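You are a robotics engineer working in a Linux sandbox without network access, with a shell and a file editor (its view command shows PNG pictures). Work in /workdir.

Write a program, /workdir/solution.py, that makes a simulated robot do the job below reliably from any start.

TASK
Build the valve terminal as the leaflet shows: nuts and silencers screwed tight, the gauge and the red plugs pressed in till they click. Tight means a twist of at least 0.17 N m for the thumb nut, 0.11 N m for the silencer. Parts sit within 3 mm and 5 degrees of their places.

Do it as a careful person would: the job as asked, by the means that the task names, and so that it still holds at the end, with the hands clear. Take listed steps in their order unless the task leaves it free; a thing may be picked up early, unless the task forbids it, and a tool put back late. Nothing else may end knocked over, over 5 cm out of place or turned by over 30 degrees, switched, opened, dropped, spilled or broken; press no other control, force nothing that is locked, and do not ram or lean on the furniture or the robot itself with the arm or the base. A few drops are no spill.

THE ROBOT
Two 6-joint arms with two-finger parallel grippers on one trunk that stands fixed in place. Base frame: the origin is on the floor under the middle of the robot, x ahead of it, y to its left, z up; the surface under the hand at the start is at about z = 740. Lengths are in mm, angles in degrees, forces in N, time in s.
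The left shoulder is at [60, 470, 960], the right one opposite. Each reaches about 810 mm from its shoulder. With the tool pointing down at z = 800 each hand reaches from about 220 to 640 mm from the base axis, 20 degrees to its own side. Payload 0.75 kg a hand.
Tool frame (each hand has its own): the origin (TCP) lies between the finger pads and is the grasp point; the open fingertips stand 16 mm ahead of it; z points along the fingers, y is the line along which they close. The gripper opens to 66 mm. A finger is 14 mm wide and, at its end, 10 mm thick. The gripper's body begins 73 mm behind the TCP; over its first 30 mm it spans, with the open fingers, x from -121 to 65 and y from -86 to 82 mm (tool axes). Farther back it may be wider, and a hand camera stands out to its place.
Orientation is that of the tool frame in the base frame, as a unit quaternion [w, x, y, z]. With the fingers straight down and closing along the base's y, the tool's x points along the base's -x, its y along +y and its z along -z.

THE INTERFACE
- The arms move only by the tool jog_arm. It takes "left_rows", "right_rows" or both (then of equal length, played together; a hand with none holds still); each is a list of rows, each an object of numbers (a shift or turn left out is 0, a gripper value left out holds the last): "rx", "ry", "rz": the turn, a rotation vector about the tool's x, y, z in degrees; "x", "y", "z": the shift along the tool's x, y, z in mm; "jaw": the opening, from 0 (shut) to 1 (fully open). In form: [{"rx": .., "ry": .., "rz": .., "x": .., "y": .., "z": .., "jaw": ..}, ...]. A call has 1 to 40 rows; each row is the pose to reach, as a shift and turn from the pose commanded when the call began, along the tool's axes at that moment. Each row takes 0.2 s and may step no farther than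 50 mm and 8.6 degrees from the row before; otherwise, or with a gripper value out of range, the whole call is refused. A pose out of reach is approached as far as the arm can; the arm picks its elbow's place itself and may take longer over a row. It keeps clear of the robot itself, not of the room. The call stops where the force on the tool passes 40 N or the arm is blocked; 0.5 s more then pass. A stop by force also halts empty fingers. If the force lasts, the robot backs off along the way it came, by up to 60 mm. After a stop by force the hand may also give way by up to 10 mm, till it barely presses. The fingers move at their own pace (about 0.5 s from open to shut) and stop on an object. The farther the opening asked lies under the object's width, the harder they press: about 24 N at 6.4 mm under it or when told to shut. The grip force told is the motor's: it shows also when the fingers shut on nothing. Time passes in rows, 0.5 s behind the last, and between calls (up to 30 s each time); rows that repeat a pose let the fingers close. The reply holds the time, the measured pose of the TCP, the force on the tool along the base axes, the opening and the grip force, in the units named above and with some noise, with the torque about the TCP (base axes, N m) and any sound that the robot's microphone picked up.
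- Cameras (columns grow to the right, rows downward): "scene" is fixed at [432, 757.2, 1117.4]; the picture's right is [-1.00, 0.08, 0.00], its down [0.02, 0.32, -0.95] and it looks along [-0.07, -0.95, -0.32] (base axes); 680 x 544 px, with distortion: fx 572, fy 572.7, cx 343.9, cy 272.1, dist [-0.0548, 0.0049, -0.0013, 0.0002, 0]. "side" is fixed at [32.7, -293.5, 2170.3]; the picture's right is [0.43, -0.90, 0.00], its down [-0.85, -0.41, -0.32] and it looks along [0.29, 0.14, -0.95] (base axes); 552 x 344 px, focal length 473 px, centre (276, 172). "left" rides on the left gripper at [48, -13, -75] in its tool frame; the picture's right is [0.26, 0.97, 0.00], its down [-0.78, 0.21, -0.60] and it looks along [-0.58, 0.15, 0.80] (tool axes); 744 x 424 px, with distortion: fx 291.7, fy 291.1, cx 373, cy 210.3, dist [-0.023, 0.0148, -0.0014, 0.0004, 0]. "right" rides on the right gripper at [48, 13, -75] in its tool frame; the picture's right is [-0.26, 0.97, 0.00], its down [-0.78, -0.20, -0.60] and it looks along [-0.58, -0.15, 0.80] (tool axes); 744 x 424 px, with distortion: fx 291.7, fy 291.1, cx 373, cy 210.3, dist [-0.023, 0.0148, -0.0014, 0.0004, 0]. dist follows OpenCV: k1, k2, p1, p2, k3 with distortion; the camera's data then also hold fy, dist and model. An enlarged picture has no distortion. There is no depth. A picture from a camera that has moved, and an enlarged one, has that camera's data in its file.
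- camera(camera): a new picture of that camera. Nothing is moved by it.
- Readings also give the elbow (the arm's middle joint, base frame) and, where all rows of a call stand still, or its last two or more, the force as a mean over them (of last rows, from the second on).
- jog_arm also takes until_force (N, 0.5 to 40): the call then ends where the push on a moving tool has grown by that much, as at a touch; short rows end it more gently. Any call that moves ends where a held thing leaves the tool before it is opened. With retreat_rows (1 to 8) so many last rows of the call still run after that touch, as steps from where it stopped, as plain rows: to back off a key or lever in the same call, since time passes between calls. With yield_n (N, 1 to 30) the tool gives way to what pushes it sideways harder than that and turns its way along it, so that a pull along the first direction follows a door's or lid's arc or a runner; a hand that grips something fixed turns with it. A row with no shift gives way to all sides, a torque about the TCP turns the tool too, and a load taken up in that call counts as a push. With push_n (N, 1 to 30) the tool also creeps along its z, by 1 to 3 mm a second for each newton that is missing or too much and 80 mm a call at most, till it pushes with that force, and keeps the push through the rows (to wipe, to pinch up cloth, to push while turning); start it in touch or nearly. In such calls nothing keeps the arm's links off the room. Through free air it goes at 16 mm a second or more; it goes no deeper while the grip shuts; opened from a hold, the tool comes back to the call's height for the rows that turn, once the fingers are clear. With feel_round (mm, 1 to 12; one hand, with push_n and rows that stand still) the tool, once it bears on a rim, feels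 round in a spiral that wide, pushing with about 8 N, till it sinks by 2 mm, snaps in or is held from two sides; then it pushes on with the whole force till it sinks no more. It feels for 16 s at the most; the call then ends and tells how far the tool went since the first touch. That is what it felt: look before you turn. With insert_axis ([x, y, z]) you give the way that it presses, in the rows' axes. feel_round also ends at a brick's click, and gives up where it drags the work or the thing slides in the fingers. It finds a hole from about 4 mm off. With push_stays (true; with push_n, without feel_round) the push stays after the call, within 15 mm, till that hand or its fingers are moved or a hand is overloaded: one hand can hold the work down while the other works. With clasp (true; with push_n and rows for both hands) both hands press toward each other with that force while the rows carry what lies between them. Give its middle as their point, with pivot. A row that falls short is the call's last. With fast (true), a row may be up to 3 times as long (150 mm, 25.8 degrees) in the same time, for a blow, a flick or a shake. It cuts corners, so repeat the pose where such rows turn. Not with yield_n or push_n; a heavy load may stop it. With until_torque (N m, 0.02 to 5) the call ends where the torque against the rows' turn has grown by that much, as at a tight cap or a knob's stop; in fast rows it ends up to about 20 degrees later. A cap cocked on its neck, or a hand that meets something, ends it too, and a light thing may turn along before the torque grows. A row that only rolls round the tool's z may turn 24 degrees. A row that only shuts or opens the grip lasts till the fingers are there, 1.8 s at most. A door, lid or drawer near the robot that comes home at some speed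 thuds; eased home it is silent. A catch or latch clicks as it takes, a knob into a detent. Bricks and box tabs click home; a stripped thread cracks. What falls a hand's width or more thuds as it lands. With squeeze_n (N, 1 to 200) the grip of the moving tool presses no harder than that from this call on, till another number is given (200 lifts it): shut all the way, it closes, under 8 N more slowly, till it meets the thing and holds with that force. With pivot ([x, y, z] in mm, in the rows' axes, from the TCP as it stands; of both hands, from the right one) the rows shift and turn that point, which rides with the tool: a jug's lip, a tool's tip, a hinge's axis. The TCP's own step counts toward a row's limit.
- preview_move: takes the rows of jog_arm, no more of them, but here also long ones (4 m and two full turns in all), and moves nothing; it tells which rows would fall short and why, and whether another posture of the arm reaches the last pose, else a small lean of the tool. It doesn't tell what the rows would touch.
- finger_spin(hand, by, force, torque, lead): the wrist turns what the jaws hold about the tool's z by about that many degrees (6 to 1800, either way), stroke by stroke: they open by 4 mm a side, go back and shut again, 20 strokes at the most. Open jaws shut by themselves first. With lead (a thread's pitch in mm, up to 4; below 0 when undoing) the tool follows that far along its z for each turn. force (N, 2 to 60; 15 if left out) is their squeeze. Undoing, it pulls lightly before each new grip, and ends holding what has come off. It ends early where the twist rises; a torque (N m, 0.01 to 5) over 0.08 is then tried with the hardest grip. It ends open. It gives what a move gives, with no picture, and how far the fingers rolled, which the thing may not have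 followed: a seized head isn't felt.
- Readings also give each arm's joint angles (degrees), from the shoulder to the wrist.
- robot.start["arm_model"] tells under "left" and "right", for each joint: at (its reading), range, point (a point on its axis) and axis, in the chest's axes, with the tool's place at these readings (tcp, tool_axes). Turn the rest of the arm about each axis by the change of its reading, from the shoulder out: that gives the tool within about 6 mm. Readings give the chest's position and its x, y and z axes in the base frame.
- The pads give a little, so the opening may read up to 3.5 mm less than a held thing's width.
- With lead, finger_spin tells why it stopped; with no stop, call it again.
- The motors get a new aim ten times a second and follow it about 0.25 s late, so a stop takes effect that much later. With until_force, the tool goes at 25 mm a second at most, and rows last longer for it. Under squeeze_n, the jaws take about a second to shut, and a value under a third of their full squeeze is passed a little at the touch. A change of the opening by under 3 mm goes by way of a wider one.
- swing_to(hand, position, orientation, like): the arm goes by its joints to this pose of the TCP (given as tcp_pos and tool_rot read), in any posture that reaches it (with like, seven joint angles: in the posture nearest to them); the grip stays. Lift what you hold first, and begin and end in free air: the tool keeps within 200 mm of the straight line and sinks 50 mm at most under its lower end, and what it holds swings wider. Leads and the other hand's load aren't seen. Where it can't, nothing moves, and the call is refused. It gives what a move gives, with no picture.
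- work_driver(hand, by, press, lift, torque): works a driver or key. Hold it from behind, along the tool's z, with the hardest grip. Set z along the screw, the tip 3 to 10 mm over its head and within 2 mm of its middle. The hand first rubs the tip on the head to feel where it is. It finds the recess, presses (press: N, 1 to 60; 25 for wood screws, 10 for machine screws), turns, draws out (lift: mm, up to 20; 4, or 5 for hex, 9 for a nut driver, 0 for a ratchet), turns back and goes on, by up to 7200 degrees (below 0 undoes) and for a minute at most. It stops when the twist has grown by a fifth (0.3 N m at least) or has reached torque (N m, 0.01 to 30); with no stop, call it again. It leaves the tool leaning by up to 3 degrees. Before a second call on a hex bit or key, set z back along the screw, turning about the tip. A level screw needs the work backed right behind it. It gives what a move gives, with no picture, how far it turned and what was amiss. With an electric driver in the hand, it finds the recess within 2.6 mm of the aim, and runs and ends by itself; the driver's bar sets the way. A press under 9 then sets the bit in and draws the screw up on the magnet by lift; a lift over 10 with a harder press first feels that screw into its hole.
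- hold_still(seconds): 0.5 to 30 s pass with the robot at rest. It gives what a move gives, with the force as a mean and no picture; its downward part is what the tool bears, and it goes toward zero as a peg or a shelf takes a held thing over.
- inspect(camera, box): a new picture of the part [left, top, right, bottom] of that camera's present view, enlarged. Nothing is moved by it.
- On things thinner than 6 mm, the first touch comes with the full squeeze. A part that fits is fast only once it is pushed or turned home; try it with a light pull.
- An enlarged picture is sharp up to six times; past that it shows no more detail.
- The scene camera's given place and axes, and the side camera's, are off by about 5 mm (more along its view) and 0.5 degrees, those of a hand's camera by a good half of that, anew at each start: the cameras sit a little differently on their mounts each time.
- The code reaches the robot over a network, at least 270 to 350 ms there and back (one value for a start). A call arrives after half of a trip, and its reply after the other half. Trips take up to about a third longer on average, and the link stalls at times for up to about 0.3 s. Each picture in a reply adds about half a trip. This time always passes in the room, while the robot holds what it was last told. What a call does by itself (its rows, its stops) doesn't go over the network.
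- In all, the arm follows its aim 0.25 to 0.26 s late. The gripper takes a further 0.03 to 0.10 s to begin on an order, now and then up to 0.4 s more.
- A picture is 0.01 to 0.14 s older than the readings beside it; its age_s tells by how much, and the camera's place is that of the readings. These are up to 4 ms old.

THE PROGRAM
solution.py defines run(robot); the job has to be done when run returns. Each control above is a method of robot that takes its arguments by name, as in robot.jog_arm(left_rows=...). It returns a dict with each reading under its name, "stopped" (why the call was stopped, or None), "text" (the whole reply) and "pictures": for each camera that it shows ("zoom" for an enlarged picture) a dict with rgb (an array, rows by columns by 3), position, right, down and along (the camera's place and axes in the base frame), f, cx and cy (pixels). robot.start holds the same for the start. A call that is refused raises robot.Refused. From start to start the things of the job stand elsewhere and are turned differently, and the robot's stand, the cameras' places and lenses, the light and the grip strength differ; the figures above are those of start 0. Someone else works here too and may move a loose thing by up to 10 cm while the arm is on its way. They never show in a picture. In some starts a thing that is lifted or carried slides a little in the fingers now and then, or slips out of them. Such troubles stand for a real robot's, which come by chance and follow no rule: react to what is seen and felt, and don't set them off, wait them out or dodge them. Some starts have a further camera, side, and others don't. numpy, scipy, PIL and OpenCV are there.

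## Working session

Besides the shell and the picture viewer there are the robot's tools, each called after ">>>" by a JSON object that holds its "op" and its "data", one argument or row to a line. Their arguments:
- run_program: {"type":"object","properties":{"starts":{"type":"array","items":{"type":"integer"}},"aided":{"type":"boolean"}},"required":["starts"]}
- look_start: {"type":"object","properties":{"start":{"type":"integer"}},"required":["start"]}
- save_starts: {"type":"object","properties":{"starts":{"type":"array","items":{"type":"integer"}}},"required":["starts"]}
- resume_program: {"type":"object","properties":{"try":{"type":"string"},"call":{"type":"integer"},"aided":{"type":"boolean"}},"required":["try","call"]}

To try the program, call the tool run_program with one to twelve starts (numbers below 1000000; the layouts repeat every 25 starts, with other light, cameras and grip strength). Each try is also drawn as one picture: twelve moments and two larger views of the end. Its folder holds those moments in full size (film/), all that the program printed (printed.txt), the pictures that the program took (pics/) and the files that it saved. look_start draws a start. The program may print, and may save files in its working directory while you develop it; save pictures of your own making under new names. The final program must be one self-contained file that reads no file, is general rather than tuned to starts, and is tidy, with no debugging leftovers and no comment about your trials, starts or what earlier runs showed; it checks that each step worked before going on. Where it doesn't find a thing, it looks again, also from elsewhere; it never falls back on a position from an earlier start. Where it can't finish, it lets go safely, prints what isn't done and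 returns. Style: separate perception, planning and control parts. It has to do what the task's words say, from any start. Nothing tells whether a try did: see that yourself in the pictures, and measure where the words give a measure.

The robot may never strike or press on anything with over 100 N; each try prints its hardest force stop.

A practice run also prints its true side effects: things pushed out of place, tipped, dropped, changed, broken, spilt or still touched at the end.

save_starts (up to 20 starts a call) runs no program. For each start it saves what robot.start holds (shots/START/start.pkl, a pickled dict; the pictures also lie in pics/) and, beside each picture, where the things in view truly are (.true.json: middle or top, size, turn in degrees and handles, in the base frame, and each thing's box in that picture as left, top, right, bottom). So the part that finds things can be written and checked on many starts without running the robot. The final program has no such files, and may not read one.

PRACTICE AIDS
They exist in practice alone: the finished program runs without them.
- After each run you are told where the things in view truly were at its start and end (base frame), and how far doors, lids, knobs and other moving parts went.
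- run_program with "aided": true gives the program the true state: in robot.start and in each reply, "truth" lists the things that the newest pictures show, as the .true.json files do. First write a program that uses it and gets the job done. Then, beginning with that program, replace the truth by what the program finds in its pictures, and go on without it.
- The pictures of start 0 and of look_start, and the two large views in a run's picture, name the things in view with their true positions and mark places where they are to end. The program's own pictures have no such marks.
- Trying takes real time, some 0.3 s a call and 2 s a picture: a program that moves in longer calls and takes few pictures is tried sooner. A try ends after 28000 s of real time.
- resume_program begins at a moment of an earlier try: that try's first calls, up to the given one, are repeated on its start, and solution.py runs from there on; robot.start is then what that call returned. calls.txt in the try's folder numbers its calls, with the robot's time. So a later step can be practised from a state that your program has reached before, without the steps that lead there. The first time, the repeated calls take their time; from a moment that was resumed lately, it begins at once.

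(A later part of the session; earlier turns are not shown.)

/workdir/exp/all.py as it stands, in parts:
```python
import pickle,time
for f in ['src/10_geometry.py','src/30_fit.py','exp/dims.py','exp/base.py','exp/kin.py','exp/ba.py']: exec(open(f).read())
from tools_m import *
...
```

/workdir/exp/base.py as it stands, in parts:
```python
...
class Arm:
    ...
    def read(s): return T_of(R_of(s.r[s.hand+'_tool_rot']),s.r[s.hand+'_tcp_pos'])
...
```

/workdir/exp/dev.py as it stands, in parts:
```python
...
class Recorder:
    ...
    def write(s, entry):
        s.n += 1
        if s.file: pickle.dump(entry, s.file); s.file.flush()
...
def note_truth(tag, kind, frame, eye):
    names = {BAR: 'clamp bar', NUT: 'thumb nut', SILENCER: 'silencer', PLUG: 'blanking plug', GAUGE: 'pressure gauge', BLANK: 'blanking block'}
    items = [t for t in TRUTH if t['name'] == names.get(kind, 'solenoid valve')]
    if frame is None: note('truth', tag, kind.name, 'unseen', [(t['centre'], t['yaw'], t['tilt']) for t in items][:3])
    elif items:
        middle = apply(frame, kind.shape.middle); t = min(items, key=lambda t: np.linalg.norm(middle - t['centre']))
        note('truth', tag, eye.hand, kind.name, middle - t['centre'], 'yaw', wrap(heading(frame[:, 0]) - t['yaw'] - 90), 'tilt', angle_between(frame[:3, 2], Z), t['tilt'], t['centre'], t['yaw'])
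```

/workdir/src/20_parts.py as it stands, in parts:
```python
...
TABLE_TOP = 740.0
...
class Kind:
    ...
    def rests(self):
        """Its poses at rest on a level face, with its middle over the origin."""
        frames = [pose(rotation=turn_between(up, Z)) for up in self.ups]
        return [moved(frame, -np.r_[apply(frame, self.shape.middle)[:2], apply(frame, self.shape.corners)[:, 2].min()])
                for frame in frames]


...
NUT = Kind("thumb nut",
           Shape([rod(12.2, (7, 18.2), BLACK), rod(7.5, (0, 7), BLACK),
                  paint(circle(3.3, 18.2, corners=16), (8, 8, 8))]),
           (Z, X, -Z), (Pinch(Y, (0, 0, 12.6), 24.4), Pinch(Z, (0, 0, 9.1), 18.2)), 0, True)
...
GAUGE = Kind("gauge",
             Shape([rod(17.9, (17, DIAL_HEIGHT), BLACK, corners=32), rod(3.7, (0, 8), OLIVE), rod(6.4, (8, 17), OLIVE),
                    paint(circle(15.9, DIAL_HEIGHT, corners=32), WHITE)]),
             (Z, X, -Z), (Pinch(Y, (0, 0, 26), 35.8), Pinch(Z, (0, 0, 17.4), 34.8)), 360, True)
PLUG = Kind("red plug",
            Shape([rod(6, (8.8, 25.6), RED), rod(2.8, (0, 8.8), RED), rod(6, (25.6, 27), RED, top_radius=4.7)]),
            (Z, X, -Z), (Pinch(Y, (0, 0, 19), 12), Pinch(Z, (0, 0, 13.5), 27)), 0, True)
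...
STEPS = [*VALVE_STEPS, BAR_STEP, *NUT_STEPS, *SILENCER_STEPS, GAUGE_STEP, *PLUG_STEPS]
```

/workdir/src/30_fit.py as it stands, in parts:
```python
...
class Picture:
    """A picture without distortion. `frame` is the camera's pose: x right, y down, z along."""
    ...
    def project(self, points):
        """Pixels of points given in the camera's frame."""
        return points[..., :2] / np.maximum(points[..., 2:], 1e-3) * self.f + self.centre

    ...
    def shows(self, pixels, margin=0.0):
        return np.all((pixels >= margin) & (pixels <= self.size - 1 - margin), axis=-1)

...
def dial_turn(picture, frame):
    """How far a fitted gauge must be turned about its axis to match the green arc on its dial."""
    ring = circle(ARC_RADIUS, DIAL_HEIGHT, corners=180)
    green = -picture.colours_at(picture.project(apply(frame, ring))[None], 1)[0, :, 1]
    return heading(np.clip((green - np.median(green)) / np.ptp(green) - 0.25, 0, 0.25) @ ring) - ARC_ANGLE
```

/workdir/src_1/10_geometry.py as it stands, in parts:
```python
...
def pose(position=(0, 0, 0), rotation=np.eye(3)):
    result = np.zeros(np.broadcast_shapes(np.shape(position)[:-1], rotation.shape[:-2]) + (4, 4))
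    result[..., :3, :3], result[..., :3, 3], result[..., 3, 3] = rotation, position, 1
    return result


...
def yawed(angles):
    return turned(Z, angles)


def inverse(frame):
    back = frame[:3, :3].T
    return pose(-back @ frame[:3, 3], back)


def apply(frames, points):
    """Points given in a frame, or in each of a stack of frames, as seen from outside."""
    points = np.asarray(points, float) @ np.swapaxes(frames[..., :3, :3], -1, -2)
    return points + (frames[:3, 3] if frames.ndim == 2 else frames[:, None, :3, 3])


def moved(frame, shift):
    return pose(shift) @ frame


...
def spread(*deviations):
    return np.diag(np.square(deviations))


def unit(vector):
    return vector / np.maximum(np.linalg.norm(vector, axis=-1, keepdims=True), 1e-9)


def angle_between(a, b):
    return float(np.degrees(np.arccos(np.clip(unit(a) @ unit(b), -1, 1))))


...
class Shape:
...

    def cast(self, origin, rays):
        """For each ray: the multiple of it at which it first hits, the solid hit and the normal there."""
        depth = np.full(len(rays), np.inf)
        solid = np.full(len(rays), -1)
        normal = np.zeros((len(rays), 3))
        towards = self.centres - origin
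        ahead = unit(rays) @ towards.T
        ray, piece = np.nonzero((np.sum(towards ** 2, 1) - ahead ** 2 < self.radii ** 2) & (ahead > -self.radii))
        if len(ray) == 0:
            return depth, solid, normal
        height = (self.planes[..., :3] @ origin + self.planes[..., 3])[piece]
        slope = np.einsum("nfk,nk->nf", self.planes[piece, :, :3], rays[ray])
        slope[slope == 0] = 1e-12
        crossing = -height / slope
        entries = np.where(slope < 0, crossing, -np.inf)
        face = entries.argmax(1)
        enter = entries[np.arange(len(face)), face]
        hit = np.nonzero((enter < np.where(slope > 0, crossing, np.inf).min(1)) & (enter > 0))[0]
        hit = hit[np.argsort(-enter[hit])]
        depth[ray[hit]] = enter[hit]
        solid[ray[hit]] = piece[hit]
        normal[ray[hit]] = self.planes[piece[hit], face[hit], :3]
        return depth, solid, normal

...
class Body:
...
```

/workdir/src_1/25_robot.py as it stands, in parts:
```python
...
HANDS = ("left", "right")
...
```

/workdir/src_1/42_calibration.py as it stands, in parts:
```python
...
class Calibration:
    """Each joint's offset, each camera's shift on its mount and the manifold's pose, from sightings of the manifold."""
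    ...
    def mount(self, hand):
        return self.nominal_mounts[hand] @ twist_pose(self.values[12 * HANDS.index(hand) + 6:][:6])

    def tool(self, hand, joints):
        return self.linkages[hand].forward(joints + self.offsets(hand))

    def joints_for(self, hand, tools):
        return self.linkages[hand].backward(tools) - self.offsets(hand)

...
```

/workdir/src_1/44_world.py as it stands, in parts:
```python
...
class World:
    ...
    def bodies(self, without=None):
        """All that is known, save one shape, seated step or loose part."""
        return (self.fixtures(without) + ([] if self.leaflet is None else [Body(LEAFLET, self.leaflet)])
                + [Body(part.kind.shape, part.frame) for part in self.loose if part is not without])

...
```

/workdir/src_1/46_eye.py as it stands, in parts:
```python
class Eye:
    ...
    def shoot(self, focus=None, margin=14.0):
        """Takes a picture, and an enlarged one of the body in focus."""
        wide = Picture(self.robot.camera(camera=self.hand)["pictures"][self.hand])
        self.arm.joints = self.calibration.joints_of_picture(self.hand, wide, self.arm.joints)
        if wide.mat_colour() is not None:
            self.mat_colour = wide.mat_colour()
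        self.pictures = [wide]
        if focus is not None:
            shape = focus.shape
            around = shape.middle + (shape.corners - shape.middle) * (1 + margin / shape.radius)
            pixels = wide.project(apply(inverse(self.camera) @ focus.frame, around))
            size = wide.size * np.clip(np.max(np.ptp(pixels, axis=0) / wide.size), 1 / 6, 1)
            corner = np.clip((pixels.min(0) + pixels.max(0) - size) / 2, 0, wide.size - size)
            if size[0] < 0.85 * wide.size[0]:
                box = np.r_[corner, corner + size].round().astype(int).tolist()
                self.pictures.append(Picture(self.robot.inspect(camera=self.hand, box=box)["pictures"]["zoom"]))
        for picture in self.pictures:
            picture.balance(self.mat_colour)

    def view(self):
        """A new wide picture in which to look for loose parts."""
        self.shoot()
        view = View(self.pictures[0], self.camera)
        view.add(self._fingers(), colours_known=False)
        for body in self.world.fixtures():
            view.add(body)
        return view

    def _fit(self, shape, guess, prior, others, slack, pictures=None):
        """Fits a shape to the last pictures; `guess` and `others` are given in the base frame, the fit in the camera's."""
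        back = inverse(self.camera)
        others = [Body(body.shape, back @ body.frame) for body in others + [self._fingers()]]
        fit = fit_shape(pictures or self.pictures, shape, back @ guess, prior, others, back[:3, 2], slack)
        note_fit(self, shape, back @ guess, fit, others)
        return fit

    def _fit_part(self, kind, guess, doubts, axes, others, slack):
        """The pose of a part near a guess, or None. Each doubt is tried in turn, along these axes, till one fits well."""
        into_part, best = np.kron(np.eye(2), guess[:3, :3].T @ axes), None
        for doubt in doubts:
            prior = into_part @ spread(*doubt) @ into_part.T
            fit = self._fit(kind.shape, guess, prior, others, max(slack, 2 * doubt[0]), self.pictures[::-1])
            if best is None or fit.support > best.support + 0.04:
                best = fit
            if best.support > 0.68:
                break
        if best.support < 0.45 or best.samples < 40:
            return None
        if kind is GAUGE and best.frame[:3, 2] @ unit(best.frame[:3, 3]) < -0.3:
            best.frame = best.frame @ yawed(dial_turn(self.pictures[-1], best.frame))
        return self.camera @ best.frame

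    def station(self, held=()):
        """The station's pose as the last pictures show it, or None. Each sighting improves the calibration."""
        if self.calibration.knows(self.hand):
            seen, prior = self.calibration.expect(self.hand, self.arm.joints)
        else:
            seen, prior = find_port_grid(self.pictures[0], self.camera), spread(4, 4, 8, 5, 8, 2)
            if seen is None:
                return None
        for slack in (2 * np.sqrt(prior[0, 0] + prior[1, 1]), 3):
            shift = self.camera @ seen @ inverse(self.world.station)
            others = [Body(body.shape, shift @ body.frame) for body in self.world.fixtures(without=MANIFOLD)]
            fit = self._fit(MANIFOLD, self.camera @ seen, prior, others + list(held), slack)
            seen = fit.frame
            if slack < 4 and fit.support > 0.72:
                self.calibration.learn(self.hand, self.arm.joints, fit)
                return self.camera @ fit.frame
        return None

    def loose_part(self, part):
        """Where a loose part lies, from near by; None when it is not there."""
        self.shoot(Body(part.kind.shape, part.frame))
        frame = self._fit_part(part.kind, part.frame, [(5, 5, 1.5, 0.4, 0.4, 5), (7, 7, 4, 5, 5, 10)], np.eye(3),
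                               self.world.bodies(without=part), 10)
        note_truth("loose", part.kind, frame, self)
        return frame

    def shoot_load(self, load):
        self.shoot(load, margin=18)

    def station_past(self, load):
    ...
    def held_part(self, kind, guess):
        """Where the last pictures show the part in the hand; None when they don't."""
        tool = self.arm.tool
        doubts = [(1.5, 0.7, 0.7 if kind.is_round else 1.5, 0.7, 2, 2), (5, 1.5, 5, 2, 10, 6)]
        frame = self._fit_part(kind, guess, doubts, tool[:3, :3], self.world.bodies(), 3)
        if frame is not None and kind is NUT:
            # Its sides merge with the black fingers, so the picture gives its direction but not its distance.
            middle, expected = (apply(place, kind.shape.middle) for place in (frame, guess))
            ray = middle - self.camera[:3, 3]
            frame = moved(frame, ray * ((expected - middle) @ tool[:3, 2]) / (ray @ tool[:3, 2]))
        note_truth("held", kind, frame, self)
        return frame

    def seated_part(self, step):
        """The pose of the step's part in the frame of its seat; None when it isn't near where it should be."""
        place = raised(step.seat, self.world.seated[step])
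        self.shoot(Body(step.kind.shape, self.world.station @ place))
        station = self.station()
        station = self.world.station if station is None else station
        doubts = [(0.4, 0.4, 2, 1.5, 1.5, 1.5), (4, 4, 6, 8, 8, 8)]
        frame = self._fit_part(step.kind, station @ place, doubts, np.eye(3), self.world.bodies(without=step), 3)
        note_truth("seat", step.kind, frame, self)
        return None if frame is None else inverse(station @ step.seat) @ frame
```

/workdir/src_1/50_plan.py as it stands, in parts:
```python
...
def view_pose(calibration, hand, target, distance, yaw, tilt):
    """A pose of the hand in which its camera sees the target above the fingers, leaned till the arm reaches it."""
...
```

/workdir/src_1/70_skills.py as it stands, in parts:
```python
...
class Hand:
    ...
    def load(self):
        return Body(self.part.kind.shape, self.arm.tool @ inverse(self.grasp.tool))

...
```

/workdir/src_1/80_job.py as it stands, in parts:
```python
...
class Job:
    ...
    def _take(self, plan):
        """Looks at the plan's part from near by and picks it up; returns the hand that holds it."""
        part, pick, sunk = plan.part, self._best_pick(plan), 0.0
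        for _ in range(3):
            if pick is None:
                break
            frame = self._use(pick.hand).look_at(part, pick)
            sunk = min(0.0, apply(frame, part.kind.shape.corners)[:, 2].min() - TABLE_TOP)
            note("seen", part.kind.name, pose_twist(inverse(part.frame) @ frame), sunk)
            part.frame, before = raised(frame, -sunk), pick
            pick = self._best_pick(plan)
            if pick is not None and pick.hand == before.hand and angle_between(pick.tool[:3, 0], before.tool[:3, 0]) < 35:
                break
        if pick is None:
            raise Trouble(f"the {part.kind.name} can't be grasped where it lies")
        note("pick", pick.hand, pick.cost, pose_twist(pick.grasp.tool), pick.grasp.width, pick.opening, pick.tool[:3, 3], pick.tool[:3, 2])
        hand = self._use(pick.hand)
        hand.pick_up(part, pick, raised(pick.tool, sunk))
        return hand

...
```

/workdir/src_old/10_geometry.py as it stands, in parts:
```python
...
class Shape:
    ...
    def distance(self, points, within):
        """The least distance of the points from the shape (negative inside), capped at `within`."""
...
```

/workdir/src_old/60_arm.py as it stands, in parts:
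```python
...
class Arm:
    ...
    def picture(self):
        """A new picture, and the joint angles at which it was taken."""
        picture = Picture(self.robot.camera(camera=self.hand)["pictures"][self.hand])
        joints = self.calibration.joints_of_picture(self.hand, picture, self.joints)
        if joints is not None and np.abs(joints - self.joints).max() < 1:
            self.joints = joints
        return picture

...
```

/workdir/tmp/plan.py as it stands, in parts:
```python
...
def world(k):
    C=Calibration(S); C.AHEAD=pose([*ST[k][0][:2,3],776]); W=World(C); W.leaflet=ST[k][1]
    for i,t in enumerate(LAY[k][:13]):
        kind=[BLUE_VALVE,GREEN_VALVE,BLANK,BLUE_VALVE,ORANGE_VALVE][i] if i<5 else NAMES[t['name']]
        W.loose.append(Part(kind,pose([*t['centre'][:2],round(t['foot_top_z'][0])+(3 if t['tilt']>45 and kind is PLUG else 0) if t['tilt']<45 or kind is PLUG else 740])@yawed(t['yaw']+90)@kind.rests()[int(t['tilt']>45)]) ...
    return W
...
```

```bash
cd /workdir && python3 - <<'E'
s=open('src/46_eye.py').read()
s=s.replace('''        """Takes a picture, and an enlarged one of the body in focus."""''','''        """Takes a picture, and an enlarged one of what it shows of the body in focus."""''')
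old=s[s.index('        if focus is not None:'):s.index('        for picture in self.pictures:\n            picture.balance')]
new='''        if focus is not None:
            shape = focus.shape
            around = shape.middle + (shape.corners - shape.middle) * (1 + margin / shape.radius)
            pixels = wide.project(apply(inverse(self.camera) @ focus.frame, around))
            self._enlarge(pixels[wide.shows(pixels, -40)])
'''
s=s.replace(old,new)
s=s.replace('''    def view(self):''','''    def _enlarge(self, pixels):
        whole = self.pictures[0].size
        share = np.max(np.ptp(pixels, axis=0) / whole) if len(pixels) else 1.0
        if share < 0.85:
            size = whole * max(share, 1 / 6)
            corner = np.clip((pixels.min(0) + pixels.max(0) - size) / 2, 0, whole - size)
            box = np.r_[corner, corner + size].round().astype(int).tolist()
            self.pictures.append(Picture(self.robot.inspect(camera=self.hand, box=box)["pictures"]["zoom"]))

    def view(self):''')
old=s[s.index('    def _fit_part('):s.index('    def station(self, held')]
new='''    def _fit_part(self, kind, tries, axes, others, slack, is_resting=False):
        """The pose of a part, or None. Each guess is tried with its doubt along these axes till one fits well.

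        The first guess is favoured, and for a resting part so is a pose that neither hovers nor sinks."""
        best, best_merit = None, 0.45
        for index, (guess, doubt) in enumerate(tries):
            into_part = np.kron(np.eye(2), guess[:3, :3].T @ axes)
            fit = self._fit(kind.shape, guess, into_part @ spread(*doubt) @ into_part.T, others,
                            max(slack, 2 * doubt[0]), self.pictures[::-1])
            hovering = abs(kind.shape.lowest(self.camera @ fit.frame) - kind.shape.lowest(guess)) * is_resting
            merit = fit.support - 0.12 * bool(index) - 0.035 * max(hovering - 2, 0)
            if merit > best_merit and fit.samples >= 40:
                best, best_merit = fit.frame, merit
            if best_merit > 0.72:
                break
        if kind is GAUGE and best is not None and best[:3, 2] @ unit(best[:3, 3]) < -0.3:
            best = best @ yawed(dial_turn(self.pictures[-1], best))
        return None if best is None else self.camera @ best

'''
s=s.replace(old,new)
old=s[s.index('    def loose_part('):s.index('        note_truth("loose"')]
new='''    def loose_part(self, part):
        """Where and how a loose part lies, from near by; None when it is not there."""
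        kind = part.kind
        self.shoot(Body(kind.shape, part.frame))
        tries = [(part.frame, (5, 5, 1.5, 0.4, 0.4, 5)), (part.frame, (7, 7, 4, 5, 5, 10))]
        spot = pose((*apply(part.frame, kind.shape.middle)[:2], kind.shape.lowest(part.frame)))
        for rest in kind.rests() if kind.is_round else ():
            yaws = [0] if abs(rest[2, 2]) > 0.9 else range(0, 360, 40)
            tries += [(spot @ yawed(yaw) @ rest, (5, 5, 1.5, 1, 1, 15)) for yaw in yaws]
        frame = self._fit_part(kind, tries, np.eye(3), self.world.bodies(without=part), 10, is_resting=True)
'''
s=s.replace(old,new)
s=s.replace('''        frame = self._fit_part(kind, guess, doubts, tool[:3, :3], self.world.bodies(), 3)
        if frame is not None and kind is NUT:
            # Its sides merge with the black fingers, so the picture gives its direction but not its distance.
''','''        frame = self._fit_part(kind, [(guess, doubt) for doubt in doubts], tool[:3, :3], self.world.bodies(), 3)
        if frame is not None and kind in (NUT, PLUG):
            # The fingers hide its sides, so the picture gives its direction but not its distance.
''')
s=s.replace('''        doubts = [(0.4, 0.4, 2, 1.5, 1.5, 1.5), (4, 4, 6, 8, 8, 8)]
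        frame = self._fit_part(step.kind, station @ place, doubts, np.eye(3), self.world.bodies(without=step), 3)
''','''        tries = [(station @ place, doubt) for doubt in ((0.4, 0.4, 2, 1.5, 1.5, 1.5), (4, 4, 6, 8, 8, 8))]
        frame = self._fit_part(step.kind, tries, np.eye(3), self.world.bodies(without=step), 3)
''')
open('src/46_eye.py','w').write(s)
s=open('src/10_geometry.py').read()
s=s.replace('''    def cast(self, origin, rays):''','''    def lowest(self, frame):
        """The height of its lowest point when it has that pose."""
        return apply(frame, self.corners)[:, 2].min()

    def cast(self, origin, rays):''')
open('src/10_geometry.py','w').write(s)
s=open('src/20_parts.py').read()
s=s.replace('''        return [moved(frame, -np.r_[apply(frame, self.shape.middle)[:2], apply(frame, self.shape.corners)[:, 2].min()])
                for frame in frames]''','''        return [moved(frame, -np.r_[apply(frame, self.shape.middle)[:2], self.shape.lowest(frame)]) for frame in frames]''')
open('src/20_parts.py','w').write(s)
s=open('src/80_job.py').read()
s=s.replace("apply(frame, part.kind.shape.corners)[:, 2].min() - TABLE_TOP","part.kind.shape.lowest(frame) - TABLE_TOP")
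open('src/80_job.py','w').write(s)
E
cat > tmp/views.py <<'E'
import glob,pickle,sys
exec(''.join(open(f).read() for f in sorted(glob.glob('/workdir/src/[1-5]*.py'))+['/workdir/exp/dev.py']))
st=pickle.load(open('/workdir/shots/0/start.pkl','rb')); C=Calibration(st)
for view in eval(sys.argv[1]):
  for hand in HANDS:
    J=[];A=[];H=[]
    for x in (374,424):
      for y in (-38,-88):
        for step in STEPS:
            seat=pose((x,y,776))@step.seat
            if hand=='left' and seat[1,3]<-130: continue
            t=apply(seat,(0,0,20)); tool=view_pose(C,hand,t,*view); J.append(C.joints_for(hand,tool)); cam=tool@C.mount(hand)
            A.append(angle_between(t-cam[:3,3],-Z)); H.append(tool[:3,3])
    print(view,hand,np.min(J,0).round(),np.max(J,0).round(),'obl',round(min(A)),round(max(A)),'tcp',np.min(H,0).round(),np.max(H,0).round())
E
./py tmp/views.py "((200,45,22),(200,10,15),(210,80,10),(190,45,25),(190,15,-10))"
```

```text
(200, 45, 22) left [ 51.  12.  39. -12.  43.   8.] [ 72.  52. 100.  -3.  71.  32.] obl 36 41 tcp [270. -96. 905.] [391.  84. 945.]
(200, 45, 22) right [ 25. -14.  65. -12.  31. -30.] [ 66.  34. 141.  14.  60.  28.] obl 37 37 tcp [ 270. -300.  898.] [403.  20. 946.]
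(200, 10, 15) left [ 56.  22.  35. -16.  60.  49.] [ 74.  53.  81. -12.  85.  66.] obl 30 40 tcp [271. -99. 901.] [392.  57. 950.]
(200, 10, 15) right [ 37.  -6.  42. -15.  44.  33.] [ 69.  45. 130.  -9.  84.  65.] obl 30 33 tcp [ 271. -273.  902.] [404.  47. 950.]
(210, 80, 10) left [ 46.  22.  36.   3.  59. -35.] [ 65.  51.  79.   6.  84. -15.] obl 25 39 tcp [297. -83. 911.] [418.  78. 961.]
(210, 80, 10) right [ 24.  -4.  44.   4.  52. -61.] [ 58.  45. 124.  10.  84. -22.] obl 25 30 tcp [ 297. -294.  914.] [430.  26. 962.]
(190, 45, 25) left [ 51.  11.  36. -16.  37.   9.] [ 72.  51. 104.  -4.  69.  35.] obl 39 39 tcp [271. -96. 895.] [392.  84. 935.]
(190, 45, 25) right [ 24. -13.  70. -16.  24. -36.] [ 66.  32. 144.  19.  53.  32.] obl 40 40 tcp [ 271. -300.  887.] [404.  20. 935.]
(190, 15, -10) left [46. 40. 35.  6. 59. 31.] [ 62.  53.  53.  10. 102.  45.] obl 6 36 tcp [311. -84. 896.] [431.  61. 944.]
(190, 15, -10) right [29. 14. 35.  2. 70. 13.] [ 56.  53. 104.   8. 103.  41.] obl 6 26 tcp [ 322. -263.  895.] [455.  33. 944.]
```

```bash
cd /workdir && python3 tmp/cnt.py 025 | cut -c1-220 | head -90
```

```text
025_start50
   614 nut left  -> 0.43
   640 nut left R-0.09(0.10) R-0.16(0.12) R-0.18(0.15) R-0.18(0.19) R-0.19(0.17) -> -0.19
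   710 nut right R0.12(-0.02) W[.16 .27 .2 .22] -> 0.05
   734 nut left R-0.20(0.13) W[.33 .25 .28] -> -0.25
   760 nut left R-0.27(0.14) R-0.28(0.26) R-0.29(0.12) R-0.30(0.04) R-0.31(0.18) -> -0.31
   786 nut left R-0.32(0.15) R-0.33(0.05) R-0.34(0.19) R-0.34(0.07) R-0.36(0.03) -> -0.36
   812 nut right R-0.25(-0.01) W[.13 .19 .37 .26] -> -0.31
   835 nut left R-0.37(0.16) W[.12 .22 .25 .24] -> -0.44
   861 nut left R-0.44(0.13) R-0.46(0.16) R-0.46(0.17) R-0.47(0.17) R-0.48(0.05) -> -0.48
   888 nut left R-0.50(0.25) R-0.51(0.15) R-0.52(0.12) R-0.53(0.21) R-0.57(0.16) -> -0.57
   909 nut left R-0.59(0.13) R-0.61(0.06) -> -0.61
   935 nut left R-0.65(0.14) R-0.65(0.16) R-0.66(0.16) R-0.67(0.18) R-0.91(0.00) -> -0.91
   961 nut left R-0.93(0.12) R-0.94(0.19) R-0.94(0.17) R-0.95(0.16) R-0.96(0.19) -> -0.96
   987 nut left R-0.98(0.08) R-0.99(0.22) R-0.99(0.12) R-1.01(0.08) R-1.04(0.10) -> -1.04
   1013 nut right R-0.60(0.09) W[.16 .32 .42 .5] -> -0.66
   1037 nut left R-1.05(0.18) W[.28 .4 .16 .18 .12] -> -1.13
025_start51
   804 nut left  -> 0.43
   872 nut right R0.06(-0.03) W[.31 .29 .25] -> 0.02
   896 nut left R-0.15(0.12) W[.3 .37 .28] -> -0.20
   921 nut right R-0.29(-0.04) W[.16 .19 .22 .34] -> -0.35
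   1070 silencer far R0.49(-0.00) W[.07 .1 .12 .25 .22] -> 0.41
   1169 silencer near R0.50(0.03) W[.1 .15 .12 .22 .24] -> 0.42
025_start52
025_start54
   592 nut left  -> 0.31
   650 nut right R-0.12(0.01) W[.18 .23 .27 .28] -> -0.19
   675 nut left R-0.30(0.14) W[.06 .18 .18 .28 .32] -> -0.38
   700 nut right R-0.21(-0.06) W[.19 .17 .23 .24] -> -0.27
   843 silencer far R0.43(0.08) W[.21 .21 .16] -> 0.38
   936 silencer near R0.28(-0.03) W[.05 .03 .04 .17 .13] -> 0.20
025_start56
   656 nut left R-0.05(0.01) R-0.07(0.08) R-0.09(0.25) R-0.11(0.14) R-0.13(0.10) -> -0.13
   723 nut right R0.06(0.14) W[.39 .45 .35] -> 0.01
   748 nut left R-0.13(-0.01) W[.4 .21 .14 .18 .45] -> -0.21
   772 nut right R-0.25(0.01) W[.19 .25 .29] -> -0.30
   916 silencer far R0.49(-0.04) W[.2 .13 .19] -> 0.44
   1041 silencer near R0.48(0.00) W[.19 .26 .22] -> 0.43
025_start58
025_start60
   802 nut left  -> 0.27
   866 nut right R-0.21(-0.05) W[.15 .18 .19 .21 .29] -> -0.29
   891 nut left R-0.09(0.01) W[.2 .22 .22] -> -0.14
   917 nut right R-0.29(-0.05) W[.27 .3 .09 .15 .37] -> -0.37
   1063 silencer far R0.43(-0.05) W[.18 .08 .13 .29] -> 0.37
   1188 silencer near R0.45(-0.07) W[.28 .19 .21] -> 0.41
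025_start61
   716 nut left R-0.08(-0.00) R-0.12(0.10) R-0.14(-0.01) R-0.15(0.00) R-0.15(-0.01) -> -0.15
   741 nut left R-0.17(0.11) R-0.18(0.10) R-0.19(0.10) R-0.35(0.29) -> -0.35
   764 nut left R-0.36(0.14) R-0.38(0.25) R-0.70(-0.02) -> -0.70
   789 nut left R-0.71(0.14) R-0.73(0.07) R-0.74(0.08) R-0.80(0.07) R-0.81(0.13) -> -0.81
   814 nut left R-0.82(0.00) R-0.83(0.13) R-0.84(0.12) R-1.01(-0.09) -> -1.01
   839 nut left R-1.02(0.14) R-1.04(0.04) R-1.04(0.08) R-1.05(0.01) R-1.05(0.12) -> -1.05
   863 nut left R-1.07(0.12) R-1.08(0.14) R-1.10(0.08) R-1.14(0.12) R-1.15(0.01) -> -1.15
   887 nut left R-1.17(0.10) R-1.18(0.13) R-1.20(0.12) R-1.26(0.12) R-1.27(0.11) -> -1.27
   956 nut right R0.03(0.05) W[.22 .23 .18 .2] -> -0.04
   982 nut left R-1.28(0.08) W[.31 .23 .13 .07 .11] -> -1.36
025_start62
   708 nut left  -> 1.99
   735 nut left  -> 1.10
   773 nut left R0.13(0.12) R0.10(0.11) R0.09(0.11) R0.08(0.16) R0.07(0.22) -> 0.07
   840 nut right R5.26(0.09) W[.03 .02 .06 .1 .08] R5.02(0.07) W[.08 .14 .18 .11 .1] R4.87(0.17) W[.12 .17 .09 .09 .14] R4.77(0.13) W[.16 .2 .19 .11 .19] -> 4.69
   864 nut left R0.07(0.13) W[.29 .14 .31 .46] -> 0.00
   889 nut right R4.68(0.06) W[.16 .16 .2 .2 .2] -> 4.59
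   913 nut right R4.58(0.07) W[.11 .14 .23 .22 .18] -> 4.49
025_start63
   995 nut left  -> -0.28
025_start65
   706 nut left  -> 0.37
   741 nut left R-0.67(0.13) R-0.72(0.13) R-0.74(0.15) R-0.75(0.15) R-0.75(0.26) -> -0.75
   766 nut left R-0.76(0.06) R-0.77(0.16) R-0.79(0.21) R-0.81(0.07) R-0.81(-0.03) -> -0.81
   809 nut right R5.57(0.07) W[.12 .13 .12 .05 .09] R5.46(0.01) W[.16 .14 .13 .1 .1] R5.23(0.08) W[.12 .12 .15 .16 .11] -> 5.15
   833 nut left R-0.82(0.16) W[.3 .35 .42] -> -0.87
   875 nut right R5.13(0.02) W[.08 .09 .09 .1 .12] R4.72(0.05) W[.18 .15 .15 .18 .14] R4.59(0.10) W[.14 .12 .11 .14 .13] -> 4.51
   915 nut right R4.37(0.06) W[.17 .15 .15 .18 .19] R4.26(0.12) W[.17 .17 .18 .18 .18] R4.15(0.12) W[.2 .16 .19 .16 .2] -> 4.07
   937 nut right R4.04(0.24) W[.23 .24 .24] -> 4.00
025_start66
   637 nut left R-0.07(0.03) R-0.08(0.10) R-0.16(0.07) R-0.16(0.08) R-0.17(0.11) -> -0.17
   707 nut right R0.07(0.08) W[.25 .42 .34] -> 0.03
   731 nut left R-0.18(0.15) W[.37 .3 .2] -> -0.23
   757 nut right R-0.29(0.05) W[.36 .39 .26] -> -0.34
   780 nut left R-0.24(0.05) W[.41 .3 .22] -> -0.29
   805 nut right R-0.59(-0.00) W[.1 .24 .23 .36] -> -0.65
   973 silencer far R0.41(0.04) W[.16 .22 .15] -> 0.36
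   1131 silencer near R0.53(-0.03) W[.03 .13 .13 .16] -> 0.47
```

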